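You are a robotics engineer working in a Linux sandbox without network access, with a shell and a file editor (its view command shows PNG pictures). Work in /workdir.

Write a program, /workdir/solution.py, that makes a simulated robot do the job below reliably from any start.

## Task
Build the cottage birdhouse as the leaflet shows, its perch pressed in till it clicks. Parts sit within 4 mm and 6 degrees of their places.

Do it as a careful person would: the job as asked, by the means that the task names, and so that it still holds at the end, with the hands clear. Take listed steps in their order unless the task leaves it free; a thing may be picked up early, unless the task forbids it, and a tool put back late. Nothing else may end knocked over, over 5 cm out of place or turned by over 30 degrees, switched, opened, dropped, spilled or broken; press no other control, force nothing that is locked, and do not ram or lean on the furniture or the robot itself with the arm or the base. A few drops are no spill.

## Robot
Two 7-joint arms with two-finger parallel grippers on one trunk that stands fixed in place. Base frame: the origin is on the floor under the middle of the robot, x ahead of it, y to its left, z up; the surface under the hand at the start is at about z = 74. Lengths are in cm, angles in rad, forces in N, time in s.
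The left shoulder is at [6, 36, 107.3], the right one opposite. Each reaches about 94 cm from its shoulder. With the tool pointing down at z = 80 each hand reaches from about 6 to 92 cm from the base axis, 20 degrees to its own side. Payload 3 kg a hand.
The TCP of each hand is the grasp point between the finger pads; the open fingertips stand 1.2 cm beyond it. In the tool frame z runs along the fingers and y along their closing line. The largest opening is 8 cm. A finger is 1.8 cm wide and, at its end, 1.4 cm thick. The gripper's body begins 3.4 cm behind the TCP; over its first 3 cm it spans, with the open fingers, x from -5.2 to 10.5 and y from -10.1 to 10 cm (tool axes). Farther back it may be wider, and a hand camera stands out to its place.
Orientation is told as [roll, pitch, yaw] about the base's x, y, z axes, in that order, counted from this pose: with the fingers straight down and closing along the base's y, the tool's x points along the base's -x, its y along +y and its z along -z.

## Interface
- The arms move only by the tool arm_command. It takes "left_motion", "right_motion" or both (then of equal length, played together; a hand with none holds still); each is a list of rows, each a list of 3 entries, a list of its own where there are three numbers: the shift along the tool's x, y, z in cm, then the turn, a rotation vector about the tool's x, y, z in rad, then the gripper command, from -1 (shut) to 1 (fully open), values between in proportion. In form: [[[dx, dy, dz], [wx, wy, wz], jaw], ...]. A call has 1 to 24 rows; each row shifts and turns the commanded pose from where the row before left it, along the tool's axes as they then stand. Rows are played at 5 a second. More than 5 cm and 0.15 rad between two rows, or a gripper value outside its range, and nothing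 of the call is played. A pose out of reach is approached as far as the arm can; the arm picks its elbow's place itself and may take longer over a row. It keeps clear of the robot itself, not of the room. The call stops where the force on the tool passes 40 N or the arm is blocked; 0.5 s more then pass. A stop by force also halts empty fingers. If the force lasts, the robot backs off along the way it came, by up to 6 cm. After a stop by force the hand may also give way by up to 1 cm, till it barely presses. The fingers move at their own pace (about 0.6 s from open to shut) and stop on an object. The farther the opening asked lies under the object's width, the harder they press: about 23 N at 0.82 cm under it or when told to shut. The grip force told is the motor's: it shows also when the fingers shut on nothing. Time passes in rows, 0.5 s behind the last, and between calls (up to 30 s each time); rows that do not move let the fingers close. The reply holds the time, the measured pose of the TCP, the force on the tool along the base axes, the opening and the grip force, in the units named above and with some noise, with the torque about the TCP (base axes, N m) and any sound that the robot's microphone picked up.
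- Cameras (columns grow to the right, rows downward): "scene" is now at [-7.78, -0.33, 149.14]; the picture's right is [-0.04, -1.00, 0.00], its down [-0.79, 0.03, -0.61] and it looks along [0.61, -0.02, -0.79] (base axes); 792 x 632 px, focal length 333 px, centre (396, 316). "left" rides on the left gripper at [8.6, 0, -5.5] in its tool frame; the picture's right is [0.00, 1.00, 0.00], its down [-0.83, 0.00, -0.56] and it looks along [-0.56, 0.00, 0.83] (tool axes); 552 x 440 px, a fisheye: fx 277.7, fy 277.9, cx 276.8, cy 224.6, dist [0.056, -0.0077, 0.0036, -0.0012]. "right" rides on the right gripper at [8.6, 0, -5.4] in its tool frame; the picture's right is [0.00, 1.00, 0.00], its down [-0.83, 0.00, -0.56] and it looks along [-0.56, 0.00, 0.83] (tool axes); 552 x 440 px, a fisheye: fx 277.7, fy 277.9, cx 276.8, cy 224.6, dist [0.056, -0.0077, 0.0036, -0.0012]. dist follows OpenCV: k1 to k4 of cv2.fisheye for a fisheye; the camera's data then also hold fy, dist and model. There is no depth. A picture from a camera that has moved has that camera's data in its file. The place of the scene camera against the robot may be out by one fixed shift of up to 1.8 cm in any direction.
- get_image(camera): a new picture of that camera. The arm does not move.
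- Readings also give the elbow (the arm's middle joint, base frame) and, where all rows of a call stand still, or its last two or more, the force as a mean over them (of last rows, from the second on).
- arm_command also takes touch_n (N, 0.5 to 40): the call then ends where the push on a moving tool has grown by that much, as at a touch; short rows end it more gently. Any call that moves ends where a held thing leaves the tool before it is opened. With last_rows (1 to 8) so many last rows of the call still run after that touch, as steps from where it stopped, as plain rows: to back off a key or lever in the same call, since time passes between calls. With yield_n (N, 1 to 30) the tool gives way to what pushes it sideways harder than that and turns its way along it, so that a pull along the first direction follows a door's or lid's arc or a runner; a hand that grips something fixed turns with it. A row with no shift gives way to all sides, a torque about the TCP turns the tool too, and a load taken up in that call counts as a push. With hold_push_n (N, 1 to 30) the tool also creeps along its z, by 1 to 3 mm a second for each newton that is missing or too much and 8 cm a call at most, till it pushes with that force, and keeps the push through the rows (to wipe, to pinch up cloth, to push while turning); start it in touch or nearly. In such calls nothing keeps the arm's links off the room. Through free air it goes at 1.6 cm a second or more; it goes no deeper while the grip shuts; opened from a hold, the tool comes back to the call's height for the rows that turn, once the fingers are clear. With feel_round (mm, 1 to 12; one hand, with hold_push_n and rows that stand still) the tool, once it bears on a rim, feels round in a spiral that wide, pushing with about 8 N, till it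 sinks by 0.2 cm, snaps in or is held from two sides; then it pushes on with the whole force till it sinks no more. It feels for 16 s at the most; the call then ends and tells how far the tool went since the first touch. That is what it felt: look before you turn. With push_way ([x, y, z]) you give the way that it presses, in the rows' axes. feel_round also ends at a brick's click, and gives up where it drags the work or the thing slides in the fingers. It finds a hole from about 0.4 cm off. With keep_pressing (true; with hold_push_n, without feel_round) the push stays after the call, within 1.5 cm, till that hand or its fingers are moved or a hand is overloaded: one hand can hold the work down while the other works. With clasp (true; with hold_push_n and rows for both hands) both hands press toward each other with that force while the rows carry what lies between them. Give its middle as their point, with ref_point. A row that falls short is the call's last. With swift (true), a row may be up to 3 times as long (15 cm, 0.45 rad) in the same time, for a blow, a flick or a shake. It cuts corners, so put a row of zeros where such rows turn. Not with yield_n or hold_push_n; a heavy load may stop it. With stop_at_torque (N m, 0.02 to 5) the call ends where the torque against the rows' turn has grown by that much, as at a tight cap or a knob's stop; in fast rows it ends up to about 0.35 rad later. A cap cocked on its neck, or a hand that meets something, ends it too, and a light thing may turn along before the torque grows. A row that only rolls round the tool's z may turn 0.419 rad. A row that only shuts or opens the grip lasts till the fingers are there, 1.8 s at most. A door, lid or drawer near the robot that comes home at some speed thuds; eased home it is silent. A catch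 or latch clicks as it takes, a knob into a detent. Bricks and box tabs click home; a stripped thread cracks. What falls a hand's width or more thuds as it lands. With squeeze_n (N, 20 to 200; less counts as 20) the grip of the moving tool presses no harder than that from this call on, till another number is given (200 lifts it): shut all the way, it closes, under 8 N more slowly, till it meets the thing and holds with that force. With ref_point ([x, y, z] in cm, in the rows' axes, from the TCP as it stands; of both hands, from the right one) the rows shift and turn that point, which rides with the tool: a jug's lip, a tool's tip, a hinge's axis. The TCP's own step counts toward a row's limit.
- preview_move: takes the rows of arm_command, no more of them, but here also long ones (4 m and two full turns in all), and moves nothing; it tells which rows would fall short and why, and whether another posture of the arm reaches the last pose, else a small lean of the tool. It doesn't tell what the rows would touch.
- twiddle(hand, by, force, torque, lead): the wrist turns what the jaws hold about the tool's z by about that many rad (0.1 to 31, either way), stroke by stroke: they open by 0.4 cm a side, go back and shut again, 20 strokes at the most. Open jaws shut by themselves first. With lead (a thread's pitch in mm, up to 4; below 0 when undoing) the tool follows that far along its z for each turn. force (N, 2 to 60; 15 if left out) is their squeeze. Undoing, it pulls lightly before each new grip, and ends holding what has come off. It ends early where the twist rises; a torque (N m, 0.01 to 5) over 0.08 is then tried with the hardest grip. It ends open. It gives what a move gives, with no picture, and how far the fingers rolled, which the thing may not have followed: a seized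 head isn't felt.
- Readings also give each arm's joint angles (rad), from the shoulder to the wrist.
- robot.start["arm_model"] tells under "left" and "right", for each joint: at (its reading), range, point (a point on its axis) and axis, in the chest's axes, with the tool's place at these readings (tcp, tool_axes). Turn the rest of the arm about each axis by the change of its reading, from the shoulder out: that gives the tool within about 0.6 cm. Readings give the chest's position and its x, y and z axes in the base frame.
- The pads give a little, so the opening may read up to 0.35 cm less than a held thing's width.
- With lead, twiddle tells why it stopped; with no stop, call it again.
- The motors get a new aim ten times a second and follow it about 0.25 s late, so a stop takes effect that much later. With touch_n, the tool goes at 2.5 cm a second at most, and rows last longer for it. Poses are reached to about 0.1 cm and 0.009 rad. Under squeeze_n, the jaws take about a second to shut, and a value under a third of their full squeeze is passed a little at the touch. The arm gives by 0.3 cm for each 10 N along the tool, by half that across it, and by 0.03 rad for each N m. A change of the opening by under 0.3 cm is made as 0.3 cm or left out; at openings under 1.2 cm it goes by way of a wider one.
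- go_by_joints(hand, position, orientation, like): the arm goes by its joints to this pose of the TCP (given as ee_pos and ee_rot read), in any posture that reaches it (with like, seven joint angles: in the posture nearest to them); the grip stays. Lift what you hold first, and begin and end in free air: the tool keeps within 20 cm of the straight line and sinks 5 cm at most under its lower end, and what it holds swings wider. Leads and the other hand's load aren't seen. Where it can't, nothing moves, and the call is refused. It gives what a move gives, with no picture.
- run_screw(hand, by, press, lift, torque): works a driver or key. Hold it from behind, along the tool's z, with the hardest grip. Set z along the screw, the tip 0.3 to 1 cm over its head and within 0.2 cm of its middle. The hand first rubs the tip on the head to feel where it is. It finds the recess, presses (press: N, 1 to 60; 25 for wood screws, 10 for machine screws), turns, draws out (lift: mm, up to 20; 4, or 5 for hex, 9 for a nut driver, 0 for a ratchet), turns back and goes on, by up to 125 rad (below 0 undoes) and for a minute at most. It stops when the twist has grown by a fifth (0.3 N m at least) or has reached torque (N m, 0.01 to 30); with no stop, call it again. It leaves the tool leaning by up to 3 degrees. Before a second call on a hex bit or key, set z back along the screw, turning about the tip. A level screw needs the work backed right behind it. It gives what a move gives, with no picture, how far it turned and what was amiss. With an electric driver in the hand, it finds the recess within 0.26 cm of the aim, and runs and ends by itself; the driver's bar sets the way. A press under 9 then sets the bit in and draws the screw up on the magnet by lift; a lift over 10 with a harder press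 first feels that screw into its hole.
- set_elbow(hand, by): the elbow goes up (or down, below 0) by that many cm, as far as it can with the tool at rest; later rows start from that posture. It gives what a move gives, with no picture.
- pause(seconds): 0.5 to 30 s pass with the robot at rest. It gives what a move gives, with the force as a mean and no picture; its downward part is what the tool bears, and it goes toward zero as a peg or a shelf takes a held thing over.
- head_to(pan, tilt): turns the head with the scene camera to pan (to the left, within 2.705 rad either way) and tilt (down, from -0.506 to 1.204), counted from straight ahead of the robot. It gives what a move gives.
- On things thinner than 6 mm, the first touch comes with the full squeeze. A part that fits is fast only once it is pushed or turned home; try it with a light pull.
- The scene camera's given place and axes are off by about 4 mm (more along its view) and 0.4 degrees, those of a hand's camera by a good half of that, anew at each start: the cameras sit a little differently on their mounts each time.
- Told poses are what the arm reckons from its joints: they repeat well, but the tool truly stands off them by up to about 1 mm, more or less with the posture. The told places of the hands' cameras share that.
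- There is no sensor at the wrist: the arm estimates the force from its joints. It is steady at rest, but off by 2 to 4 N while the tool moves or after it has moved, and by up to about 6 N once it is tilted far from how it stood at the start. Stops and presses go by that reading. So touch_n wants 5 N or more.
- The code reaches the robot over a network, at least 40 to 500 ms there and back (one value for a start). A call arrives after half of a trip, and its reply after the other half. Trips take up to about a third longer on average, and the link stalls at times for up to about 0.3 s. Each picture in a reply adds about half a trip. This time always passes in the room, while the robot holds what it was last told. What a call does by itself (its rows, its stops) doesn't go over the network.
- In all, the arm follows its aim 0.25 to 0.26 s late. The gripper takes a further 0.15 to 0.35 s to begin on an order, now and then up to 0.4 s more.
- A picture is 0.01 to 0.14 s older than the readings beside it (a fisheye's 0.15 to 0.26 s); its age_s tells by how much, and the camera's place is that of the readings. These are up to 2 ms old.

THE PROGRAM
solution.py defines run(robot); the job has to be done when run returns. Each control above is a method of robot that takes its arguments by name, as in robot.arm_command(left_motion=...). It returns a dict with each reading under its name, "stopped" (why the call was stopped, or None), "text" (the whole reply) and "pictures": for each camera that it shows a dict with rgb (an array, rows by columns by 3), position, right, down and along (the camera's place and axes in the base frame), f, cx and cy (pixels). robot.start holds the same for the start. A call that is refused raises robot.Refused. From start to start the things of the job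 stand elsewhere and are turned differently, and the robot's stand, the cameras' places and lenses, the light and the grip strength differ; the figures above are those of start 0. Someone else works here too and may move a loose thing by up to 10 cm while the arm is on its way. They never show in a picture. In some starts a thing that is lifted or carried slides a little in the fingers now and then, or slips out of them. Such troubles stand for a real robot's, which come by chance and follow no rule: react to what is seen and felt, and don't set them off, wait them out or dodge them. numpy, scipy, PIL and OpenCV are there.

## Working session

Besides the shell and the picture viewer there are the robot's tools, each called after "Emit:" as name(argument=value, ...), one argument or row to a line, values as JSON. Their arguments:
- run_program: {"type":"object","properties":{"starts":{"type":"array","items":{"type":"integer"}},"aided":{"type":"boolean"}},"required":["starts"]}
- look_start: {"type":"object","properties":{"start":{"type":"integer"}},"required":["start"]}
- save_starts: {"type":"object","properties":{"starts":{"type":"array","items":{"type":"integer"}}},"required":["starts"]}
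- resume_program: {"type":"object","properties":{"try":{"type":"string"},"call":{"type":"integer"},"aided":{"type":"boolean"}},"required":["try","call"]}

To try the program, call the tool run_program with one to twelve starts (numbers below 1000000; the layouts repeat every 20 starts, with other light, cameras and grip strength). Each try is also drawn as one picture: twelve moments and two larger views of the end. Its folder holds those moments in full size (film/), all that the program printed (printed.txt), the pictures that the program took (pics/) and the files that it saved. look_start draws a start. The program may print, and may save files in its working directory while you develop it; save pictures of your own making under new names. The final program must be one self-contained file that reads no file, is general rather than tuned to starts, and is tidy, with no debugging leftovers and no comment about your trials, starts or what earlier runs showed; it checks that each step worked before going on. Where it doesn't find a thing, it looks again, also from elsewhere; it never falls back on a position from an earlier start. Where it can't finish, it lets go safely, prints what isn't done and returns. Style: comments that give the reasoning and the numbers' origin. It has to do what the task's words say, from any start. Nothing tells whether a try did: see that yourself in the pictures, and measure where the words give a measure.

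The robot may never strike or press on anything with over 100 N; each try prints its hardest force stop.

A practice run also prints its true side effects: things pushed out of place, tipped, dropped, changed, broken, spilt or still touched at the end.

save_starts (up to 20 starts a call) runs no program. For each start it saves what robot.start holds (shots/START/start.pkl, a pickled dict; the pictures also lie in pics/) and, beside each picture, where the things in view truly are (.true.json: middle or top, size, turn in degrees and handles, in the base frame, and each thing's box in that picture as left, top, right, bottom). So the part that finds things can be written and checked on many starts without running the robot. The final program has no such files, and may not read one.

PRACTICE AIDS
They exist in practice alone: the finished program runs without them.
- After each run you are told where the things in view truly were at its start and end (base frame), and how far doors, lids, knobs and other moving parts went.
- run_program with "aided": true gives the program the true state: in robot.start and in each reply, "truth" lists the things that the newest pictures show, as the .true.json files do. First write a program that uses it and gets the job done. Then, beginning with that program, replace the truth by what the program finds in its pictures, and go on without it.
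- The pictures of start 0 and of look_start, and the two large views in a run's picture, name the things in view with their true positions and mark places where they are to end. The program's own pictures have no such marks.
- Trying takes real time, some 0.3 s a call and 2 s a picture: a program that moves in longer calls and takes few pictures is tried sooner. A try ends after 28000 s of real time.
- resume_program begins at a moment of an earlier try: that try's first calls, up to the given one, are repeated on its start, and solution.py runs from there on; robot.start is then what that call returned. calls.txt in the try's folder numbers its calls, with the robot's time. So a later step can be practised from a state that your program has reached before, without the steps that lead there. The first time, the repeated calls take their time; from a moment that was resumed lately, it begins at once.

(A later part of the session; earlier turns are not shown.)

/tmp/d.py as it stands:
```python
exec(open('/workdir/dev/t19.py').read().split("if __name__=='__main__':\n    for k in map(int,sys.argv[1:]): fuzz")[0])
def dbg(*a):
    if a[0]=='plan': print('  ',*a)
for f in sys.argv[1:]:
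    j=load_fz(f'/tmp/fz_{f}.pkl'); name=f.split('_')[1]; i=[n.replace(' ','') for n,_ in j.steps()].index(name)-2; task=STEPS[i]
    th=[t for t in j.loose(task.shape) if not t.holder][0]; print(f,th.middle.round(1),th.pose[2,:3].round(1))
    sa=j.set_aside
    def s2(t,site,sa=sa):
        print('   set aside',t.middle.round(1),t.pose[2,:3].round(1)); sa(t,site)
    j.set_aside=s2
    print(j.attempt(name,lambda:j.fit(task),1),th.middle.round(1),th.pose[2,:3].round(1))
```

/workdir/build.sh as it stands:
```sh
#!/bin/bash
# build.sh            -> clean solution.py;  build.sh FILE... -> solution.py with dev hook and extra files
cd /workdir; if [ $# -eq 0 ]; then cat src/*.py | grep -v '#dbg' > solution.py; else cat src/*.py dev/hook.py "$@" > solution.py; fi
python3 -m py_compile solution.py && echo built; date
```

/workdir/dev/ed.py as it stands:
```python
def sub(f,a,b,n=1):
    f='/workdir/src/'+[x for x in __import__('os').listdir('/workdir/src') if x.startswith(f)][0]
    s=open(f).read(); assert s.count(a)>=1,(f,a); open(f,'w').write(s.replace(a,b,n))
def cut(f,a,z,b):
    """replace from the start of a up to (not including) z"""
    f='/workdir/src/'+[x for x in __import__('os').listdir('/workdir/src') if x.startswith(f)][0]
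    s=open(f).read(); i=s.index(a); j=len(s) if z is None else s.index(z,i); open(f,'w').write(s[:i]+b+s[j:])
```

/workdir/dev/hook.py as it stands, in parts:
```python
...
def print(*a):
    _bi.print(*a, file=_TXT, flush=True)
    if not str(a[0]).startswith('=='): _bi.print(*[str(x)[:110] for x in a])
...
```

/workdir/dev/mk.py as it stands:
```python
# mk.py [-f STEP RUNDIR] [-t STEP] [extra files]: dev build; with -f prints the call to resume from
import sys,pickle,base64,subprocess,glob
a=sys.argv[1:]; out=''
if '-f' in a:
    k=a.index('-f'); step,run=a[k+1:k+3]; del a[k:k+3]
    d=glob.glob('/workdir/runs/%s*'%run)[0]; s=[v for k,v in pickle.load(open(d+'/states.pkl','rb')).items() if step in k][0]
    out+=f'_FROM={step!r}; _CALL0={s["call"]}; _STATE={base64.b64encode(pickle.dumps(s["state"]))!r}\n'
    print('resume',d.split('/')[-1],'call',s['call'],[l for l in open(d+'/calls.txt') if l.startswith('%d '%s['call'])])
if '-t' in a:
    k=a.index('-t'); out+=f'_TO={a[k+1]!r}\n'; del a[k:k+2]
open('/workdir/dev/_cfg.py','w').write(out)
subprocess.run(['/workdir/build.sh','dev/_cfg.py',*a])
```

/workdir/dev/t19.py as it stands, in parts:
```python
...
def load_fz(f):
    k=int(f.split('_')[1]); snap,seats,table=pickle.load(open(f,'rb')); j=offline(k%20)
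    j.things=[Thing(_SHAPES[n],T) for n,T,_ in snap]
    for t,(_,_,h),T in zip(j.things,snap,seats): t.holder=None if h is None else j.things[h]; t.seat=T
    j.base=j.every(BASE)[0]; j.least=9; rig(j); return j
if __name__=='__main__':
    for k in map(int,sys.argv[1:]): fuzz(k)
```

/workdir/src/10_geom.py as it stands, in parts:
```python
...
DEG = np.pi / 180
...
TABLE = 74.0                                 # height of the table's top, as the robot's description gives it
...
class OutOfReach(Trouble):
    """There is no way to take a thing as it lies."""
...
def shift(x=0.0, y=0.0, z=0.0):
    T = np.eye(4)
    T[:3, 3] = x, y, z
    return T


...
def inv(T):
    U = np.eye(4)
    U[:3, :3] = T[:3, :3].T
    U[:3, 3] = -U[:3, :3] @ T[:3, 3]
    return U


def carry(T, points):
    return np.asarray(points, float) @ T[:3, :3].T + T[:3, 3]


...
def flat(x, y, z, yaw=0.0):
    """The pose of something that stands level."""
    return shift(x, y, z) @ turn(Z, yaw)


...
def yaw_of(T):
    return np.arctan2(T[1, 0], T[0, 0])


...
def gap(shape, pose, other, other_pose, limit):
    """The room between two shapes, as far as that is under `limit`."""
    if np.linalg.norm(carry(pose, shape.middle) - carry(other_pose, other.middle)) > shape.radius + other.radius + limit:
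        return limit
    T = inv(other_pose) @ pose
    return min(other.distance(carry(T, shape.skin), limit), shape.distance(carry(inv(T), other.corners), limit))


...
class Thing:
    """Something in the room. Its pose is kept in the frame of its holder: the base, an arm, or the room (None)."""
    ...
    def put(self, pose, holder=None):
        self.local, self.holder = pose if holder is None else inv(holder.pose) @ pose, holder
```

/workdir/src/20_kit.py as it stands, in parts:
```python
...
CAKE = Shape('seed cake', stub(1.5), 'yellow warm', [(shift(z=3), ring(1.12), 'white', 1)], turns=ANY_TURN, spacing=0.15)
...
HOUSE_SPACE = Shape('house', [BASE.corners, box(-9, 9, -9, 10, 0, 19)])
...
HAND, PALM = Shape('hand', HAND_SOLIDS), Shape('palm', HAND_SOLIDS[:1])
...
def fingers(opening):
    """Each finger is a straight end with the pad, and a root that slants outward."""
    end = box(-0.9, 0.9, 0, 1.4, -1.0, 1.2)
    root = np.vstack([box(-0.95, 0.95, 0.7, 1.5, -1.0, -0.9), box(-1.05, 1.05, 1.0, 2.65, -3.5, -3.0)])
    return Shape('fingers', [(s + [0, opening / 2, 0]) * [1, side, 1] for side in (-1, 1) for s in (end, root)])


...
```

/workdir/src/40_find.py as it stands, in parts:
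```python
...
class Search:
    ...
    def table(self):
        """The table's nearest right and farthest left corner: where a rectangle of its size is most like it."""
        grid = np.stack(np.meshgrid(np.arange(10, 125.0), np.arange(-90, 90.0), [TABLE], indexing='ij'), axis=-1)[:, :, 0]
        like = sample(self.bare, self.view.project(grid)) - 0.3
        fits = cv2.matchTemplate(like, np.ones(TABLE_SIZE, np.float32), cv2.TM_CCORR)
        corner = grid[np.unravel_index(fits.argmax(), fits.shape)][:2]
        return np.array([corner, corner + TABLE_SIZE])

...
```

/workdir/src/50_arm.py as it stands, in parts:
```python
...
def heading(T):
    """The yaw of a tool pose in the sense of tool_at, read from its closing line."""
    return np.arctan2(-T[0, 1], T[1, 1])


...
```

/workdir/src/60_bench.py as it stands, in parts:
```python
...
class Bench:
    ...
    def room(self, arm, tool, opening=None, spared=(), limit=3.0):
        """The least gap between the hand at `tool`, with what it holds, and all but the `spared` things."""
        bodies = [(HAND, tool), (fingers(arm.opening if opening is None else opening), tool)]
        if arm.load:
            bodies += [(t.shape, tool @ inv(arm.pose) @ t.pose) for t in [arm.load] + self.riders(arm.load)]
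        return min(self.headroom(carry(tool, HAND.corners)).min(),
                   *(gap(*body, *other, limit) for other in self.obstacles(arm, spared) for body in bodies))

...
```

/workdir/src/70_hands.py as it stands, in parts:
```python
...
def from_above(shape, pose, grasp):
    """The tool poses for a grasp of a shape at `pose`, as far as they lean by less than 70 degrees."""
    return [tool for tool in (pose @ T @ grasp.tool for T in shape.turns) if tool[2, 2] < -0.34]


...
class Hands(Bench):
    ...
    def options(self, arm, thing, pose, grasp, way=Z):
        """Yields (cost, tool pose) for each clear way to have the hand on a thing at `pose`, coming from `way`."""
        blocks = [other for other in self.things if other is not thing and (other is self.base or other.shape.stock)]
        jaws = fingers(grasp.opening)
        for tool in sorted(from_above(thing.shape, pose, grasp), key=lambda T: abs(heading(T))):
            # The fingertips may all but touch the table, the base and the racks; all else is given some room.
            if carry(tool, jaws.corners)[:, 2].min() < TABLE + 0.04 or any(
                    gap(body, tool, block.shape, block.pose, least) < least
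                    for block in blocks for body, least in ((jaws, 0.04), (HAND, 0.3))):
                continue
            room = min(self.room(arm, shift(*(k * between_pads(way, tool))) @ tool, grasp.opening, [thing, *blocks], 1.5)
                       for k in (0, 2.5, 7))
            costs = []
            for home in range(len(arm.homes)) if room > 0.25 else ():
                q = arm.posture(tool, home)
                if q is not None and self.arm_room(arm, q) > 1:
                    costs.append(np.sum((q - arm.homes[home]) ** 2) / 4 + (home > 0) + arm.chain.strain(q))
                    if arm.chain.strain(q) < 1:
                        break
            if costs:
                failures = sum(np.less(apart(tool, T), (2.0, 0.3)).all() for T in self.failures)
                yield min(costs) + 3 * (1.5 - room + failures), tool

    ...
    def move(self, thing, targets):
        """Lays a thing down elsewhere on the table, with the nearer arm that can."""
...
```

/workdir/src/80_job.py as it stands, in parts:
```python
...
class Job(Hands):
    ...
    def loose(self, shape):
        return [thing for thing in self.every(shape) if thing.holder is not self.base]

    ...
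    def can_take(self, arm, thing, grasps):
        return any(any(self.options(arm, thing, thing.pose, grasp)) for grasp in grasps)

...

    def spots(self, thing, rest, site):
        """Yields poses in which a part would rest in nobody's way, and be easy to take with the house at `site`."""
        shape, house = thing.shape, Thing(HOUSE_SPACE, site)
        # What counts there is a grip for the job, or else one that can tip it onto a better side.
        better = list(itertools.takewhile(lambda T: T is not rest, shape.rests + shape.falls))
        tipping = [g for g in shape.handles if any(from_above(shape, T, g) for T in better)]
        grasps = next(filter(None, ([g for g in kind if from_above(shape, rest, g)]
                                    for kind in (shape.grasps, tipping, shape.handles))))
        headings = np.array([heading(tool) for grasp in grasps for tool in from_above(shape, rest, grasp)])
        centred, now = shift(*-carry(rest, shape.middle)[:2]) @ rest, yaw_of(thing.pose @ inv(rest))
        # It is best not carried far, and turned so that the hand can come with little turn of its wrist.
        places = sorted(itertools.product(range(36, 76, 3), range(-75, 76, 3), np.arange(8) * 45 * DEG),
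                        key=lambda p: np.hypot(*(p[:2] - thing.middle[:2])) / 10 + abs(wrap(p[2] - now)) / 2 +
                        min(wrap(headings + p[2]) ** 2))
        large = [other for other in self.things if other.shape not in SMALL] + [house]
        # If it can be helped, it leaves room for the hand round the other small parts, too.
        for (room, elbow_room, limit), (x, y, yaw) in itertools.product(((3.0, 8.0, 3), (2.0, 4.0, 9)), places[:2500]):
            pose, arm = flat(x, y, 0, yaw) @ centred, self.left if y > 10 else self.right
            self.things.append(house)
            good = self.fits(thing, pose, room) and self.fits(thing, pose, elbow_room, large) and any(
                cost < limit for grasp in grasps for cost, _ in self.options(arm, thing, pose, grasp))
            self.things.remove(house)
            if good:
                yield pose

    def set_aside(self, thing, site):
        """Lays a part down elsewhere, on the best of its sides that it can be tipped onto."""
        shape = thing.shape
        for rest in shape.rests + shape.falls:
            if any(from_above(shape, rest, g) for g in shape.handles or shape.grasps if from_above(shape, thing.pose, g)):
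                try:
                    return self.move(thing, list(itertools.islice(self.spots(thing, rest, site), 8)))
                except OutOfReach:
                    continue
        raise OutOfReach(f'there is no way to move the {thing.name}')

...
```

```bash
cd /workdir && cp -r src /tmp/src_bak8 && cat > /tmp/e.py <<'EOF'
exec(open('/workdir/dev/ed.py').read())
sub('70','''    """The tool poses for a grasp of a shape at `pose`, as far as they lean by less than 70 degrees."""
    return [tool for tool in (pose @ T @ grasp.tool for T in shape.turns) if tool[2, 2] < -0.34]
''','''    """The tool poses for a grasp of a shape at `pose`, as far as they lean by less than 70 degrees and clear the table.
    The fingertips may all but touch it."""
    return [tool for tool in (pose @ T @ grasp.tool for T in shape.turns) if tool[2, 2] < -0.34 and all(
        carry(tool, body.corners)[:, 2].min() > TABLE + least for body, least in ((fingers(grasp.opening), 0.04), (HAND, 0.25)))]
''')
sub('70','''            # The fingertips may all but touch the table, the base and the racks; all else is given some room.
            if carry(tool, jaws.corners)[:, 2].min() < TABLE + 0.04 or any(
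                    gap(body, tool, block.shape, block.pose, least) < least
                    for block in blocks for body, least in ((jaws, 0.04), (HAND, 0.3))):
''','''            # The fingertips may all but touch the base and the racks, too; all else is given some room.
            if any(gap(body, tool, block.shape, block.pose, least) < least
                   for block in blocks for body, least in ((jaws, 0.04), (HAND, 0.3))):
''')
EOF
python3 /tmp/e.py; grep -n "from_above" src/*.py; python3 dev/mk.py; ls /tmp/fz_*; time python3 /tmp/d.py 0_picketfence2 5_picketfence2 15_picketfence1 12_seedcake 2>&1 | cut -c1-200
```

```text
src/70_hands.py:13:def from_above(shape, pose, grasp):
src/70_hands.py:36:        for tool in sorted(from_above(thing.shape, pose, grasp), key=lambda T: abs(heading(T))):
src/80_job.py:127:        tipping = [g for g in shape.handles if any(from_above(shape, T, g) for T in better)]
src/80_job.py:128:        grasps = next(filter(None, ([g for g in kind if from_above(shape, rest, g)]
src/80_job.py:130:        headings = np.array([heading(tool) for grasp in grasps for tool in from_above(shape, rest, grasp)])
src/80_job.py:151:            if any(from_above(shape, rest, g) for g in shape.handles or shape.grasps if from_above(shape, thing.pose, g)):
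src/80_job.py:162:        rests = [rest for rest in thing.shape.rests + thing.shape.falls if from_above(thing.shape, rest, grasp)]
built
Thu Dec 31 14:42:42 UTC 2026
/tmp/fz_0_nestplug.pkl
/tmp/fz_0_picketfence1.pkl
/tmp/fz_0_picketfence2.pkl
/tmp/fz_10_nestplug.pkl
/tmp/fz_10_picketfence1.pkl
/tmp/fz_10_picketfence2.pkl
/tmp/fz_11_picketfence1.pkl
/tmp/fz_11_picketfence2.pkl
/tmp/fz_12_picketfence2.pkl
/tmp/fz_12_seedcake.pkl
/tmp/fz_13_picketfence1.pkl
/tmp/fz_13_seedcake.pkl
/tmp/fz_14_nestplug.pkl
/tmp/fz_14_picketfence1.pkl
/tmp/fz_14_seedcake.pkl
/tmp/fz_15_picketfence1.pkl
/tmp/fz_15_picketfence2.pkl
/tmp/fz_15_seedcake.pkl
/tmp/fz_16_nestplug.pkl
/tmp/fz_16_perch.pkl
/tmp/fz_16_picketfence1.pkl
/tmp/fz_16_seedcake.pkl
/tmp/fz_17_nestplug.pkl
/tmp/fz_17_picketfence2.pkl
/tmp/fz_17_seedcake.pkl
/tmp/fz_18_nestplug.pkl
/tmp/fz_18_seedcake.pkl
/tmp/fz_1_nestplug.pkl
/tmp/fz_1_seedcake.pkl
/tmp/fz_2_nestplug.pkl
/tmp/fz_3_picketfence1.pkl
/tmp/fz_4_nestplug.pkl
/tmp/fz_4_picketfence1.pkl
/tmp/fz_4_picketfence2.pkl
/tmp/fz_4_seedcake.pkl
/tmp/fz_5_nestplug.pkl
/tmp/fz_5_picketfence1.pkl
/tmp/fz_5_picketfence2.pkl
/tmp/fz_5_seedcake.pkl
/tmp/fz_6_picketfence1.pkl
/tmp/fz_6_seedcake.pkl
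/tmp/fz_7_nestplug.pkl
/tmp/fz_7_seedcake.pkl
/tmp/fz_8_cornerpost2.pkl
/tmp/fz_8_finch.pkl
/tmp/fz_8_nestplug.pkl
/tmp/fz_8_picketfence1.pkl
/tmp/fz_9_nestplug.pkl
/tmp/fz_9_picketfence1.pkl
/tmp/fz_9_picketfence2.pkl
/tmp/fz_9_seedcake.pkl
0_picketfence2 [35.4  7.7 74.3] [0. 1. 0.]
   set aside [35.4  7.7 74.3] [0. 1. 0.]
   plan picket fence right 2.4 0 [35.326  7.804 76.1  ] 140 45
   set aside [60.  18.  74.3] [0. 1. 0.]
   plan picket fence left 4.3 0 [61.006 19.006 75.573] 45 -135
   plan picket fence left 8.9 4 [60.  15.  78.8] -135 0
True [46.8  5.  77.6] [0. 0. 1.]
5_picketfence2 [68.8 -7.1 74.3] [0. 1. 0.]
   set aside [68.8 -7.1 74.3] [0. 1. 0.]
   plan picket fence right 1.9 0 [68.966 -7.169 76.1  ] 153 90
   set aside [ 63.  -18.   74.3] [0. 1. 0.]
   plan picket fence right 12.5 0 [ 63.    -19.423  75.573] -90 0
   plan picket fence right 9.9 3 [ 66.  -21.   78.8] 0 0
True [44.8  5.  77.6] [0. 0. 1.]
15_picketfence1 [60.8 14.7 74.3] [0. 1. 0.]
   set aside [60.8 14.7 74.3] [0. 1. 0.]
   plan picket fence left 1.4 0 [60.817 14.808 76.1  ] -86 -90
   set aside [75.  15.  74.3] [0. 1. 0.]
   plan picket fence left 8.2 0 [75.    16.423 75.573] 90 0
   plan picket fence left 9.0 3 [75.  18.  78.8] 0 0
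True [44.8 -7.  77.6] [0. 0. 1.]
12_seedcake [58.8 16.  75.5] [-0.  0. -1.]
   set aside [58.8 16.  75.5] [-0.  0. -1.]
   plan seed cake left 3.0 1 [58.792 15.95  76.3  ] 81 -45
   set aside [69.  12.  75.5] [ 0. -0. -1.]
   plan seed cake left 1.1 0 [69.  12.  76.3] -45 -45
   set aside [69.  12.  75.5] [ 0. -0. -1.]
   plan seed cake left 1.1 0 [69.  12.  76.3] -45 -45
seedcake: there is no way to take the seed cake
False [69.  12.  75.5] [ 0. -0. -1.]
real	2m6.717s
user	2m5.371s
sys	0m0.060s
```

```bash
cd /workdir && cat > /tmp/d4.py <<'EOF'
exec(open('/workdir/dev/t19.py').read().split("if __name__=='__main__':\n    for k in map(int,sys.argv[1:]): fuzz")[0])
j=load_fz('/tmp/fz_12_seedcake.pkl'); th=j.loose(CAKE)[0]
th.put(flat(69,12,0,0)@shift(*-carry(CAKE.falls[1],CAKE.middle)[:2])@CAKE.falls[1])
side=CAKE.falls[0]
for i,g in enumerate(CAKE.handles):
    a=from_above(CAKE,th.pose,g); b=from_above(CAKE,side,g); c=from_above(CAKE,CAKE.rests[0],g)
    print(i,len(a),len(b),len(c),[ (round(heading(T)/DEG),T[2,:3].round(2)) for T in b])
sp=list(itertools.islice(j.spots(th,side,j.base.pose),8))
for p in sp:
    print(p[:3,3].round(1),round(yaw_of(p@inv(side))/DEG),[[len(list(j.options(a,th,p,g))) for g in CAKE.handles] for a in j.arms])
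print([[len(list(j.options(a,th,th.pose,g))) for g in CAKE.handles] for a in j.arms])
EOF
python3 /tmp/d4.py 2>&1 | cut -c1-260
```

```text
0 0 0 12 []
1 0 0 12 []
2 0 1 12 [(180, array([-0.59,  0.  , -0.81]))]
3 0 1 0 [(180, array([ 0.,  0., -1.]))]
4 12 1 0 [(180, array([ 0.81,  0.  , -0.59]))]
5 12 0 0 []
6 12 1 0 [(0, array([-0.59,  0.  , -0.81]))]
7 0 1 0 [(0, array([-0.,  0., -1.]))]
8 0 1 12 [(0, array([ 0.81,  0.  , -0.59]))]
[67.9  1.1 75.5] -45 [[0, 0, 0, 1, 0, 0, 0, 1, 0], [0, 0, 1, 1, 0, 0, 0, 1, 0]]
[ 61.5 -12.   75.5] 0 [[0, 0, 0, 1, 0, 0, 0, 1, 0], [0, 0, 1, 1, 0, 0, 0, 1, 0]]
[67.9 -1.9 75.5] -45 [[0, 0, 0, 1, 0, 0, 0, 1, 0], [0, 0, 1, 1, 0, 0, 0, 1, 0]]
[ 55.5 -18.   75.5] 0 [[0, 0, 0, 0, 0, 0, 0, 0, 0], [0, 0, 0, 0, 0, 0, 0, 0, 1]]
[ 52.5 -18.   75.5] 0 [[0, 0, 0, 0, 0, 0, 0, 0, 0], [0, 0, 0, 0, 0, 0, 0, 0, 1]]
[ 55.9 -10.9  75.5] -45 [[0, 0, 0, 1, 0, 0, 0, 1, 0], [0, 0, 1, 1, 0, 0, 0, 1, 1]]
[ 58.9 -13.9  75.5] -45 [[0, 0, 0, 1, 0, 0, 0, 1, 0], [0, 0, 1, 1, 0, 0, 0, 1, 0]]
[67.5 51.  75.5] 0 [[0, 0, 1, 0, 0, 0, 0, 0, 0], [0, 0, 0, 0, 0, 0, 0, 0, 0]]
[[0, 0, 0, 0, 3, 12, 0, 0, 0], [0, 0, 0, 0, 3, 12, 0, 0, 0]]
```

```bash
cd /workdir && cat src/10_geom.py
```

```text
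"""Builds the cottage birdhouse in the order of its leaflet.

Every joint of the kit has about 0.5 mm of play a side, less than the arms and their cameras are good for as they
come. So each part is found by fitting a model of its edges to the hand cameras' pictures, is measured again in the
fingers together with its seat, and is then tried gently until it goes in.

Lengths are in cm, angles in rad, forces in N. Poses are 4 x 4 matrices in the robot's base frame.
"""
import collections
import contextlib
import functools
import itertools

import cv2
import numpy as np
from scipy.spatial import ConvexHull
from scipy.spatial.distance import cdist
from scipy.spatial.transform import Rotation

_DBG = {}  #dbg
def dbg(*a): print('   .', *a)  #dbg
DEG = np.pi / 180
X, Y, Z = np.eye(3)
TABLE = 74.0                                 # height of the table's top, as the robot's description gives it
BLOCK = 2.2                                  # thickness of the base and of the racks


class Trouble(Exception):
    """A step did not work out; the message says how."""


class Lost(Trouble):
    """A thing is not where it was thought to be. It counts as lost till it has been found again."""

    def __init__(self, thing, how='is not where it should be'):
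        super().__init__(f'the {thing.name} {how}')
        thing.lost = True


class OutOfReach(Trouble):
    """There is no way to take a thing as it lies."""


# ---------------------------------------------------------------------------------------------------------- poses

def shift(x=0.0, y=0.0, z=0.0):
    T = np.eye(4)
    T[:3, 3] = x, y, z
    return T


def turn(axis, angle=1.0):
    T = np.eye(4)
    T[:3, :3] = cv2.Rodrigues(np.asarray(axis, float) * angle)[0]
    return T


def step(d):
    """The pose for six numbers: a shift and a rotation vector."""
    T = turn(d[3:6])
    T[:3, 3] = d[:3]
    return T


def rotvec(T):
    return Rotation.from_matrix(T[:3, :3]).as_rotvec()


def inv(T):
    U = np.eye(4)
    U[:3, :3] = T[:3, :3].T
    U[:3, 3] = -U[:3, :3] @ T[:3, 3]
    return U


def carry(T, points):
    return np.asarray(points, float) @ T[:3, :3].T + T[:3, 3]


def unit(v):
    return v / np.linalg.norm(v, axis=-1, keepdims=True)


def flat(x, y, z, yaw=0.0):
    """The pose of something that stands level."""
    return shift(x, y, z) @ turn(Z, yaw)


def frame(origin, axes):
    """The pose with this origin and these three axes, which may have been rounded."""
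    T = shift(*origin)
    T[:3, :3] = Rotation.from_matrix(np.transpose(axes)).as_matrix()
    return T


def yaw_of(T):
    return np.arctan2(T[1, 0], T[0, 0])


def wrap(angle, period=2 * np.pi):
    return (angle + period / 2) % period - period / 2


def apart(A, B):
    """Distance and angle between two poses."""
    return np.linalg.norm(A[:3, 3] - B[:3, 3]), np.linalg.norm(rotvec(inv(A) @ B))


def within(points, bounds, margin):
    return ((points > bounds[0] + margin) & (points < bounds[1] - margin)).all()


def about(point, T):
    """The turn T, made about a point."""
    return shift(*point) @ T @ shift(*-np.asarray(point, float))


def raised(T, height):
    return shift(z=height) @ T


def upright(T, like):
    """The pose with the place and the yaw of T, but tilted as `like` is."""
    U = turn(Z, yaw_of(T @ inv(like))) @ like
    U[:3, 3] = T[:3, 3]
    return U


DOWN = np.diag([-1.0, 1.0, -1.0, 1.0])       # the tool's axes with the fingers down and closing along y


def tool_at(point, yaw, lean=0.0):
    """A tool pose. The camera trails the heading `yaw`; with a positive `lean` the wrist leans toward that heading,
    which lifts the camera and makes it look more steeply down."""
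    return flat(*point, yaw) @ turn(Y, lean) @ DOWN


# --------------------------------------------------------------------------------------------------------- shapes

def box(x0, x1, y0, y1, z0, z1):
    return np.array(list(itertools.product((x0, x1), (y0, y1), (z0, z1))), float)


def ring(radius, n=32):
    a = (np.arange(n) + 0.5) * 2 * np.pi / n
    return radius * np.column_stack([np.cos(a), np.sin(a)])


def rectangle(w, h):
    return np.array([[-w, -h], [w, -h], [w, h], [-w, h]]) / 2


def prism(outline, z0, z1):
    return np.array([[x, y, z] for x, y in outline for z in (z0, z1)], float)


def plate(outline, y0, y1):
    """An outline in x and z, drawn out along y."""
    return prism(outline, y0, y1)[:, [0, 2, 1]]


def ellipsoid(middle, radii, lean=0.0):
    rings = [[*(p * np.cos(a)), np.sin(a)] for a in np.linspace(-1.4, 1.4, 9) for p in ring(1.0, 20)]
    return carry(shift(*middle) @ turn(Y, lean), np.array(rings) * radii)


def along(a, b, spacing):
    """Points spread over a segment, clear of its ends, where edges round off in a picture."""
    length = np.linalg.norm(b - a)
    n = max(int(round(length / spacing)), min(int(length / 0.11), 6), 1)       # short edges have to count, too
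    return a + (b - a) * ((np.arange(n) + 0.5) / n)[:, None]


class Solid:
    """A convex solid, given by its corners and kept as the planes that bound it."""

    def __init__(self, corners):
        self.hull = ConvexHull(corners)
        self.corners = np.asarray(corners, float)
        planes = np.unique(self.hull.equations.round(6), axis=0)
        self.normals, self.offsets = planes[:, :3], planes[:, 3]

    def distance(self, points):
        """Signed distance; off an edge or corner it is too small, which errs on the safe side."""
        return (points @ self.normals.T + self.offsets).max(axis=1)

    def hides(self, eye, points, grow):
        """Which of the sight lines from `eye` to the points pass through the solid, grown by `grow`?"""
        start = self.normals @ eye + self.offsets - grow
        rate = (points - eye) @ self.normals.T
        rate[np.abs(rate) < 1e-9] = 1e-9
        t = -start / rate
        enters = np.where(rate < 0, t, 0.0).max(axis=1)
        leaves = np.where(rate > 0, t, 1.0).min(axis=1)
        return np.maximum(enters, 0.0) < np.minimum(leaves, 1.0)

    def edges(self):
        """Each edge as its two ends and the normals of the faces that meet there."""
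        hull = self.hull
        for i, j in ((i, j) for i in range(len(hull.simplices)) for j in hull.neighbors[i] if i < j):
            n1, n2 = hull.equations[i, :3], hull.equations[j, :3]
            if n1 @ n2 < 0.9999:
                a, b = np.intersect1d(hull.simplices[i], hull.simplices[j])
                yield self.corners[a], self.corners[b], n1, n2


class Shape:
    """A kind of thing, made of convex solids, with points on its edges for fitting it to pictures.

    `tones` names, for all solids or for each, picture channels in which it is brighter than what lies round it.
    Each of the `marks` is a loop drawn on a face: (pose of that face, outline, channel, +1 if the inside is the
    brighter, else -1). `colour` is what it is sought by, `turns` leave it the same, `extras` are solids without edges.
    """

    def __init__(self, name, solids, tones=None, marks=(), colour=None, turns=(np.eye(4),), extras=(), spacing=0.25):
        self.name, self.turns = name, turns
        self.solids = [Solid(s) for s in (*solids, *extras)]
        self.corners = np.vstack([*solids, *extras])
        self.middle = (self.corners.min(axis=0) + self.corners.max(axis=0)) / 2
        self.radius = np.linalg.norm(self.corners - self.middle, axis=1).max()
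        self.patches = [(colour, solids)]    # its colours, the hindmost first
        self.rests = [self.resting(np.eye(4))]                     # how it lies on the table, but for place and yaw
        self.falls = []                      # and how else it may lie after a fall
        self.yaws = np.arange(0, 360 / len(turns), 15) * DEG
        self.grasps, self.handles, self.stock = [], [], []
        self.mistakes = []                   # turns that leave it so much the same that they pass from afar
        rows, channels = [], []
        for solid, tone in zip(self.solids, [tones] * len(solids) if isinstance(tones, str) else tones or ()):
            for a, b, n1, n2 in solid.edges():
                points = along(a, b, spacing)
                for other in self.solids:
                    if other is not solid:   # where two solids join there is no edge to see
                        for nudge in (n1 - n2, n2 - n1):
                            points = points[other.distance(points + 0.02 * nudge) > 0]
                rows += [[*p, *(b - a), *n1, *n2, 0] for p in points]
                channels += [tone] * len(points)
        for face, outline, channel, sign in marks:
            loop = carry(face, np.column_stack([outline, np.zeros(len(outline))]))
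            for a, b in zip(loop, np.roll(loop, -1, axis=0)):
                points = along(a, b, spacing)
                rows += [[*p, *(b - a), *face[:3, 2], *np.cross(b - a, face[:3, 2]), sign] for p in points]
                channels += [channel] * len(points)
        rows = np.array(rows).reshape(-1, 13)
        self.points, self.face1, self.mark = rows[:, 0:3], rows[:, 6:9], rows[:, 12]
        self.tangent, self.face2 = unit(rows[:, 3:6]), unit(rows[:, 9:12])
        self.tones = np.array(channels)

    def resting(self, T):
        return raised(T, TABLE - carry(T, self.corners)[:, 2].min())

    def skin(self):
        """Points all over the surface, for asking how near it comes to something else."""
        spacing, points = np.clip(self.radius / 12, 0.5, 1.2), []
        for solid in self.solids:
            for a, b, c in solid.corners[solid.hull.simplices]:
                n = int(np.ceil(max(np.linalg.norm(e) for e in (b - a, c - a, c - b)) / spacing))
                points += [a + (b - a) * i / n + (c - a) * j / n for i in range(n + 1) for j in range(n + 1 - i)]
        points = np.array(points)
        return np.vstack([points[np.unique(np.round(points / (0.8 * spacing)), axis=0, return_index=True)[1]],
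                          self.corners])

    def distance(self, points, limit):
        """The least distance of the points from the shape, as far as that is under `limit`."""
        low, high = self.corners.min(axis=0) - limit, self.corners.max(axis=0) + limit
        points = points[((points > low) & (points < high)).all(axis=1)]
        return min([limit] + [s.distance(points).min() for s in self.solids if len(points)])

    def hides(self, eye, points, grow):
        return np.any([s.hides(eye, points, grow) for s in self.solids], axis=0)


def gap(shape, pose, other, other_pose, limit):
    """The room between two shapes, as far as that is under `limit`."""
    if np.linalg.norm(carry(pose, shape.middle) - carry(other_pose, other.middle)) > shape.radius + other.radius + limit:
        return limit
    T = inv(other_pose) @ pose
    return min(other.distance(carry(T, shape.skin), limit), shape.distance(carry(inv(T), other.corners), limit))


def levelled(shape, pose):
    """The nearest pose in which the shape lies on the table, the base or a rack. If that is 5 mm off or more, it leans
    on something, and the pose is left as it is."""
    poses = [flat(*pose[:2, 3], height, yaw_of(pose @ inv(rest @ T))) @ rest @ T
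             for rest in shape.rests + shape.falls for T in shape.turns for height in (0, BLOCK)]
    errors = [np.abs(carry(T - pose, shape.corners)).max() for T in poses]
    return poses[np.argmin(errors)] if min(errors) < 0.5 else pose


def leans(shape, pose):
    return levelled(shape, pose) is pose


# A way to hold a thing: the tool's pose in its frame, its width there, the opening to come with, how much worse it is.
Grasp = collections.namedtuple('Grasp', 'tool width opening cost', defaults=(0,))


class Thing:
    """Something in the room. Its pose is kept in the frame of its holder: the base, an arm, or the room (None)."""

    def __init__(self, shape, local, holder=None):
        self.shape, self.name, self.local, self.holder = shape, shape.name, local, holder
        self.seat = local                    # where it belongs in its holder
        self.origin = self.goal = None       # once it is picked up: the pose that it had, and the one it is to have
        self.lost = self.sought = False      # whether it has to be sought, and whether it has just been

    @property
    def pose(self):
        return self.local if self.holder is None else self.holder.pose @ self.local

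    @property
    def middle(self):
        return carry(self.pose, self.shape.middle)

    @property
    def carrier(self):
        """What holds its holder."""
        return getattr(self.holder, 'holder', None)

    def put(self, pose, holder=None):
        self.local, self.holder = pose if holder is None else inv(holder.pose) @ pose, holder
```

```bash
cd /workdir && cat src/50_arm.py
```

```text
# ----------------------------------------------------------------------------------------------------------- arms

CAMERA = shift(8.565, 0, -5.445) @ turn(Y, -34.23 * DEG) @ turn(Z, 90 * DEG)   # a hand's camera, in the tool's frame


def heading(T):
    """The yaw of a tool pose in the sense of tool_at, read from its closing line."""
    return np.arctan2(-T[0, 1], T[1, 1])


class Chain:
    """An arm's joints. For each small step the robot changes them as little as it can, so its posture can be foreseen."""

    # Balls that cover wrist and forearm: how far out along the sixth axis, how far back along the fifth, and radius.
    BALLS = np.array([(0, 0, 5.8), (8, 0, 5.5), (7.5, 9, 4.5), (5, 17, 5), (0, 22, 6.5), (0, 30, 6.5), (0, 38, 7)])

    def __init__(self, model, chest, sign):
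        self.at, self.range, self.sign = np.array(model['at']), np.array(model['range']), sign
        points, axes = carry(chest, model['point']), unit(np.array(model['axis'])) @ chest[:3, :3].T
        self.shoulder = points[0]
        self.lines = np.stack([np.column_stack([points, np.ones(7)]), np.column_stack([axes, np.zeros(7)])], axis=-1)
        self.twists = np.zeros((7, 4, 4))
        self.twists[:, :3, :3], self.twists[:, :3, 3] = np.cross(np.eye(3), axes[:, None]), np.cross(points, axes)
        self.tool = chest @ frame(model['tcp'], model['tool_axes'])

    def forward(self, q):
        """The tool's pose, a point on each joint's axis, and that axis."""
        angle = (q - self.at)[:, None, None]
        turns = np.eye(4) + np.sin(angle) * self.twists + (1 - np.cos(angle)) * self.twists @ self.twists
        frames = np.array(list(itertools.accumulate(turns, np.matmul)))
        lines = frames @ self.lines
        return frames[-1] @ self.tool, lines[:, :3, 0], lines[:, :3, 1]

    def balls(self, q):
        _, points, axes = self.forward(q)
        return points[4] + self.sign * self.BALLS[:, :2] @ [-axes[5], axes[4]]   # one arm mirrors the other

    def slack(self, q):
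        """How far the joints are from their stops. With the elbow under 0.65 rad the arm is within 3 mm of stretched."""
        return min((q - self.range[:, 0]).min(), (self.range[:, 1] - q).min(), q[3] - 0.65)

    def strain(self, q):
        """Near a stop, or with the wrist stretched straight, the arm follows its aim less well. This is a price for it."""
        return 12 * max(0.3 - self.slack(q), 0.4 - abs(q[5]), 0)

    def follow(self, q, poses):
        """The joint angles at each of the poses, which lie close together, or None if the arm can't go through them."""
        track = []
        for T in poses:
            for _ in range(10):              # Newton's steps; near a singular posture it takes several short ones
                U, points, axes = self.forward(q)
                J = np.hstack([np.cross(axes, U[:3, 3] - points) / 100, axes])
                R = T[:3, :3] @ U[:3, :3].T
                error = np.concatenate([(T - U)[:3, 3] / 100, (R - R.T)[[2, 0, 1], [1, 2, 0]] / 2])
                change = J @ np.linalg.solve(J.T @ J + 1e-6 * np.eye(6), error)
                size = np.abs(change).max()
                q = q + change / max(size / 0.2, 1)
                if size < 0.05:
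                    break
            if size >= 0.05 or self.slack(q) < -0.15:
                return None
            track.append(q)
        return track


def blend(A, B, share, winding=0):
    """The pose at that share of the way from A to B. The heading changes for itself, so that a level thing stays
    level; it goes the short way round, or with `winding` the long one."""
    a, b = heading(A), heading(B)
    swing = wrap(b - a)
    first = turn(Z, -a) @ A
    T = turn(Z, a + share * (swing - winding * np.copysign(2 * np.pi, swing))) @ first
    T = T @ turn(rotvec(inv(first) @ turn(Z, -b) @ B), share)
    T[:3, 3] = A[:3, 3] + share * (B[:3, 3] - A[:3, 3])
    return T


def extent(A, B):
    """The length of the way from A to B, and how far it turns at the most."""
    a, b = heading(A), heading(B)
    return apart(A, B)[0], abs(wrap(b - a)) + apart(turn(Z, -a) @ A, turn(Z, -b) @ B)[1]


def stations(path, length=5.0, angle=0.25):
    """Poses along a path, after its first one, that much apart at the most."""
    counts = [1 + int(max(np.divide(extent(A, B), (length, angle)))) for A, B in zip(path, path[1:])]
    return [blend(A, B, k / n) for A, B, n in zip(path, path[1:], counts) for k in range(1, n + 1)]


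# A way from one pose to another: its corners, (pose, joint angles) all along the part where it crosses over things, the
# joint angles at its end, and the strain on the joints.
Arch = collections.namedtuple('Arch', 'path crossing joints strain')


class Arm:
    """One arm with its hand. `aim` mirrors the commanded pose, from which the robot counts each row."""

    def __init__(self, robot, side):
        self.robot, self.side, self.reply = robot, side, robot.start
        self.sign = 1 if side == 'left' else -1
        self.aim, self.jaw = self.pose, 1.0
        self.mount = np.eye(4)               # correction of the camera's told place, found on the base
        self.load, self.width = None, 0.0    # the thing that it holds, and the opening that this leaves
        self.calibrated, self.settled = False, True
        self.clicks = 0                      # how often a click was heard while it moved or waited
        chest = frame(robot.start['chest position'], robot.start['chest axes'])
        self.chain, self.postures = Chain(robot.start['arm_model'][side], chest, self.sign), {}
        # It waits off to its side, where its camera overlooks half the table and the scene camera sees past it.
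        self.lookout = tool_at((47, 46 * self.sign, 110), -15 * DEG * self.sign, 22 * DEG)
        # The postures in which it may set out from there: the elbow straight up, or swung in or out by 30 to 50 degrees.
        seeds = [np.array([1.3 * side, -swing, -1.2 * side, 2.1, -0.6 * side * swing, 1.6, 0.6 * side * swing])
                 for side, swing in ((0, 0), (-1, 0.45), (1, 0.5), (-1, 0.75), (1, 0.8))]
        self.homes = [self.chain.follow(q, stations([self.chain.forward(q)[0], self.lookout]))[-1] for q in seeds]

    def note(self, reply):
        self.reply = reply
        self.clicks += any(line.startswith('heard') and ('snap' in line or 'click' in line)
                           for line in reply['text'].split('\n'))

    def reading(self, name):
        return np.array(self.reply[f'{self.side}_{name}'], float)

    @property
    def pose(self):
        T = shift(*self.reading('ee_pos'))
        T[:3, :3] = Rotation.from_euler('xyz', self.reading('ee_rot')).as_matrix() @ DOWN[:3, :3]
        return T

    @property
    def opening(self):
        return round(float(self.reading('grip_width')), 1)

    @property
    def joints(self):
        return self.reading('joint angles')

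    def lifted(self, T, height):
        """T, raised to `height` as far as the arm reaches. By its model, the wrist's middle lies 20.7 behind the TCP
        and 8.8 aside, and gets 72 from the shoulder."""
        for rise in np.arange(height - T[2, 3], 0, -1.0):
            wrist = carry(raised(T, rise), (0, 0, -20.7)) - self.chain.shoulder
            if np.linalg.norm(wrist - 8.8 * unit(wrist - T[:3, 2] * (wrist @ T[:3, 2]))) < 71:
                return raised(T, rise)
        return T

    def arch(self, q, start, goal, height):
        """The way up from `start`, across at `height` and down to `goal`, or None. It turns the short way round,
        unless the last joint gets near its stop and the long way is better."""
        A, B, best = self.lifted(start, height), self.lifted(goal, height), None
        for winding in (0, 1):
            if winding and (best and best.strain < 1.2 or abs(wrap(heading(B) - heading(A))) < 60 * DEG):
                break
            M = self.lifted(blend(A, B, 0.5, winding), height)
            path = [A, B] if max(apart(M, blend(A, B, 0.5))) < 0.5 else [A, M, B]
            up, across, down = stations([start, A]), stations(path), stations([B, goal])
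            track = self.chain.follow(q, up + across + down)
            if track:
                strain = max(12 * (0.3 - min(map(self.chain.slack, track[len(up):]))), self.chain.strain(track[-1]))
                if best is None or strain < best.strain - 0.6:
                    best = Arch(path, list(zip(across, track[len(up):])), track[-1], strain)
        return best

    def posture(self, T, home=0):
        """The joint angles in which the arm would come down to T from its lookout, or None if it would be cramped."""
        key = T.round(2).tobytes(), home
        if key not in self.postures:
            arch = self.arch(self.homes[home], self.lookout, T, T[2, 3] + 8)
            self.postures[key] = arch.joints if arch and arch.strain < 3 else None
        return self.postures[key]

    def rows(self, poses):
        """One row for each pose, and the commanded pose after them."""
        rows, aim = [], self.aim
        for T in poses:
            d = inv(aim) @ T
            d = np.r_[d[:3, 3].round(2), rotvec(d).round(4)]       # the robot takes shifts in steps of 0.01 cm
            rows.append([d[:3].tolist(), d[3:].tolist(), self.jaw])
            aim = aim @ step(d)
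        return {f'{self.side}_motion': rows}, aim

    def go_home(self, home):
        """Goes by its joints to the lookout, and into one of its postures there."""
        angles = Rotation.from_matrix(self.lookout[:3, :3] @ DOWN[:3, :3]).as_euler('xyz')
        self.reply = self.robot.go_by_joints(hand=self.side, position=self.lookout[:3, 3].tolist(),
                                             orientation=angles.tolist(), like=self.homes[home].tolist())
        self.aim, self.settled = self.pose if self.reply['stopped'] else self.lookout, False

    def play(self, poses, **options):
        """Sends one row for each pose. Returns why the call was stopped, or None."""
        rows, aim = self.rows(poses)
        self.note(self.robot.arm_command(**rows, **options))
        self.aim, self.settled = self.pose if self.reply['stopped'] else aim, False
        if self.load and ('left the tool' in (self.reply['stopped'] or '') or self.opening < self.width - 0.45):
            thing, self.load = self.load, None
            thing.put(thing.pose)
            raise Lost(thing, 'has slipped out of the fingers')
        return self.reply['stopped']

    def glide(self, T, speed, **options):
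        """Goes straight to T at `speed` cm a row at most, easing in and out. Returns why it was stopped, or None."""
        start, (distance, angle) = self.aim, extent(self.aim, T)
        rows = max(distance / speed, angle / (0.032 * max(speed, 1)))
        calls = max(1, int(np.ceil(rows / 19)))
        n = int(np.ceil(rows / calls))
        pace = np.array([0.3, 0.7] + [1.0] * (n - 2) + [0.6, 0.3, 0.1] if n >= 2 else [0.5, 0.5])
        for call in range(calls):
            stopped = self.play([blend(start, T, s) for s in (call + np.cumsum(pace) / pace.sum()) / calls], **options)
            if stopped:
                return stopped
        return None

    def go(self, T, speed=4.0, slack=0.5, **options):
        """A move that has to arrive within `slack`."""
        for _ in range(2):
            stopped = self.glide(T, speed, **options) if max(apart(self.aim, T)) > 0.005 else None
            distance, angle = apart(self.pose, T)
            if distance > 0.5 or angle > 0.05:
                self.aim = self.pose
            if stopped or distance < slack and angle < slack / 10:
                break
        if stopped or distance > slack or angle > slack / 10:
            raise Trouble(f'the {self.side} hand fell {distance:.1f} cm and {angle:.2f} rad short: {stopped}')

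    def settle(self, T):
        """A fine move. The arm leaves out turns under 0.009 rad, so the last row is made a larger one."""
        self.go(T @ turn(Z, 0.035), 1.0, touch_n=10)
        self.play([T, T])

    def feel(self, way, length, speed, force):
        """Moves along `way` till it has gone `length` or meets `force`. Returns how much is left of that length."""
        goal = self.pose[:3, 3] + length * way
        self.glide(shift(*(length * way)) @ self.aim, speed, touch_n=force)
        return (goal - self.pose[:3, 3]) @ way

    def feel_round(self, way, force):
        """Lets the robot push along `way` and feel for a hole in a spiral, 4 mm wide."""
        self.play([self.aim] * 3, hold_push_n=force, feel_round=4, push_way=(way @ self.aim[:3, :3]).round(3).tolist())
        self.aim = self.pose

    def set_jaws(self, opening):
        """Sets the opening, in cm, for the rows to come; 0 shuts the jaws with their full force."""
        self.jaw = float(np.clip(opening / 4 - 1, -1, 1))

    def grip(self, opening):
        self.set_jaws(opening)
        self.play([self.aim] * 4)            # the jaws take up to 0.75 s to begin and 0.6 s to travel

    def look(self):
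        if not self.settled:                 # the picture is up to 0.26 s old, so the arm has to have rested that long
            self.note(self.robot.pause(seconds=0.5))
            self.settled = True
        view = View(self.robot.get_image(camera=self.side)['pictures'][self.side])
        # The camera's axes are told more finely than the tool's, but its place may be 2 mm off the arm's reckoning.
        view.arm, view.tool = self, view.pose @ inv(CAMERA)
        view.tool[:3, 3] = self.pose[:3, 3]
        view.pose = view.tool @ CAMERA @ self.mount
        view.screens = [(fingers(self.opening), view.tool), (PALM, view.tool)]
        return view

    def eye_on(self, point, distance, yaw, lean):
        """The tool pose from which the camera has `point` in the middle of its picture."""
        T = tool_at((0, 0, 0), yaw, lean)
        return shift(*(point - carry(T @ CAMERA, (0, 0, distance)))) @ T
```

```bash
cd /workdir && cat > /tmp/e.py <<'EOF'
exec(open('/workdir/dev/ed.py').read())
sub('80','''    def spots(self, thing, rest, site):
        """Yields poses in which a part would rest in nobody's way, and be easy to take with the house at `site`."""
        shape, house = thing.shape, Thing(HOUSE_SPACE, site)
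''','''    def spots(self, thing, rest, site, holds):
        """Yields poses in which a part would rest in nobody's way, and be easy to take with the house at `site`. It has
        to get there in one of the `holds`, which are pairs of an arm and a grasp."""
        shape, house = thing.shape, Thing(HOUSE_SPACE, site)
        holds = [(arm, grasp) for arm, grasp in holds if from_above(shape, rest, grasp)]
        if not holds:
            return
''')
sub('80','''            if good:
                yield pose
''','''            if good and any(any(self.options(arm, thing, pose, grasp)) for arm, grasp in holds):
                yield pose
''')
cut('80','''        shape = thing.shape
        for rest in shape.rests + shape.falls:
            if any(from_above''','''        raise OutOfReach(f'there is no way to move the {thing.name}')''','''        shape = thing.shape
        holds = [(arm, grasp) for arm in self.arms for grasp in shape.handles or shape.grasps
                 if self.can_take(arm, thing, [grasp])]
        for rest in shape.rests + shape.falls:
            with contextlib.suppress(OutOfReach):
                return self.move(thing, list(itertools.islice(self.spots(thing, rest, site, holds), 8)))
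''')
sub('80','''        rests = [rest for rest in thing.shape.rests + thing.shape.falls if from_above(thing.shape, rest, grasp)]
        spots = (pose for rest in rests for pose in itertools.islice(self.spots(thing, rest, self.base.pose), 40))
''','''        spots = (pose for rest in thing.shape.rests + thing.shape.falls
                 for pose in self.spots(thing, rest, self.base.pose, [(arm, grasp)]))
''')
EOF
cat dev/ed.py; python3 /tmp/e.py; sed -n '/def spots/,/def place_base/p' src/80_job.py
```

```text
def sub(f,a,b,n=1):
    f='/workdir/src/'+[x for x in __import__('os').listdir('/workdir/src') if x.startswith(f)][0]
    s=open(f).read(); assert s.count(a)>=1,(f,a); open(f,'w').write(s.replace(a,b,n))
def cut(f,a,z,b):
    """replace from the start of a up to (not including) z"""
    f='/workdir/src/'+[x for x in __import__('os').listdir('/workdir/src') if x.startswith(f)][0]
    s=open(f).read(); i=s.index(a); j=len(s) if z is None else s.index(z,i); open(f,'w').write(s[:i]+b+s[j:])
    def spots(self, thing, rest, site, holds):
        """Yields poses in which a part would rest in nobody's way, and be easy to take with the house at `site`. It has
        to get there in one of the `holds`, which are pairs of an arm and a grasp."""
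        shape, house = thing.shape, Thing(HOUSE_SPACE, site)
        holds = [(arm, grasp) for arm, grasp in holds if from_above(shape, rest, grasp)]
        if not holds:
            return
        # What counts there is a grip for the job, or else one that can tip it onto a better side.
        better = list(itertools.takewhile(lambda T: T is not rest, shape.rests + shape.falls))
        tipping = [g for g in shape.handles if any(from_above(shape, T, g) for T in better)]
        grasps = next(filter(None, ([g for g in kind if from_above(shape, rest, g)]
                                    for kind in (shape.grasps, tipping, shape.handles))))
        headings = np.array([heading(tool) for grasp in grasps for tool in from_above(shape, rest, grasp)])
        centred, now = shift(*-carry(rest, shape.middle)[:2]) @ rest, yaw_of(thing.pose @ inv(rest))
        # It is best not carried far, and turned so that the hand can come with little turn of its wrist.
        places = sorted(itertools.product(range(36, 76, 3), range(-75, 76, 3), np.arange(8) * 45 * DEG),
                        key=lambda p: np.hypot(*(p[:2] - thing.middle[:2])) / 10 + abs(wrap(p[2] - now)) / 2 +
                        min(wrap(headings + p[2]) ** 2))
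        large = [other for other in self.things if other.shape not in SMALL] + [house]
        # If it can be helped, it leaves room for the hand round the other small parts, too.
        for (room, elbow_room, limit), (x, y, yaw) in itertools.product(((3.0, 8.0, 3), (2.0, 4.0, 9)), places[:2500]):
            pose, arm = flat(x, y, 0, yaw) @ centred, self.left if y > 10 else self.right
            self.things.append(house)
            good = self.fits(thing, pose, room) and self.fits(thing, pose, elbow_room, large) and any(
                cost < limit for grasp in grasps for cost, _ in self.options(arm, thing, pose, grasp))
            self.things.remove(house)
            if good and any(any(self.options(arm, thing, pose, grasp)) for arm, grasp in holds):
                yield pose

    def set_aside(self, thing, site):
        """Lays a part down elsewhere, on the best of its sides that it can be tipped onto."""
        shape = thing.shape
        holds = [(arm, grasp) for arm in self.arms for grasp in shape.handles or shape.grasps
                 if self.can_take(arm, thing, [grasp])]
        for rest in shape.rests + shape.falls:
            with contextlib.suppress(OutOfReach):
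                return self.move(thing, list(itertools.islice(self.spots(thing, rest, site, holds), 8)))
        raise OutOfReach(f'there is no way to move the {thing.name}')

    def put_back(self, arm):
        """Sets the held thing down where it lay, or else on a free spot."""
        thing = arm.load
        grasp = Grasp(inv(thing.local), arm.width, arm.width + 1.0)
        spots = (pose for rest in thing.shape.rests + thing.shape.falls
                 for pose in self.spots(thing, rest, self.base.pose, [(arm, grasp)]))
        for pose in itertools.chain([] if leans(thing.shape, thing.origin) else [thing.origin], spots):
            for _, tool in self.options(arm, thing, pose, grasp):
                return self.lay_down(arm, tool @ thing.local)
        raise Trouble(f'there is nowhere to put the {thing.name} down')

    def place_base(self):
```

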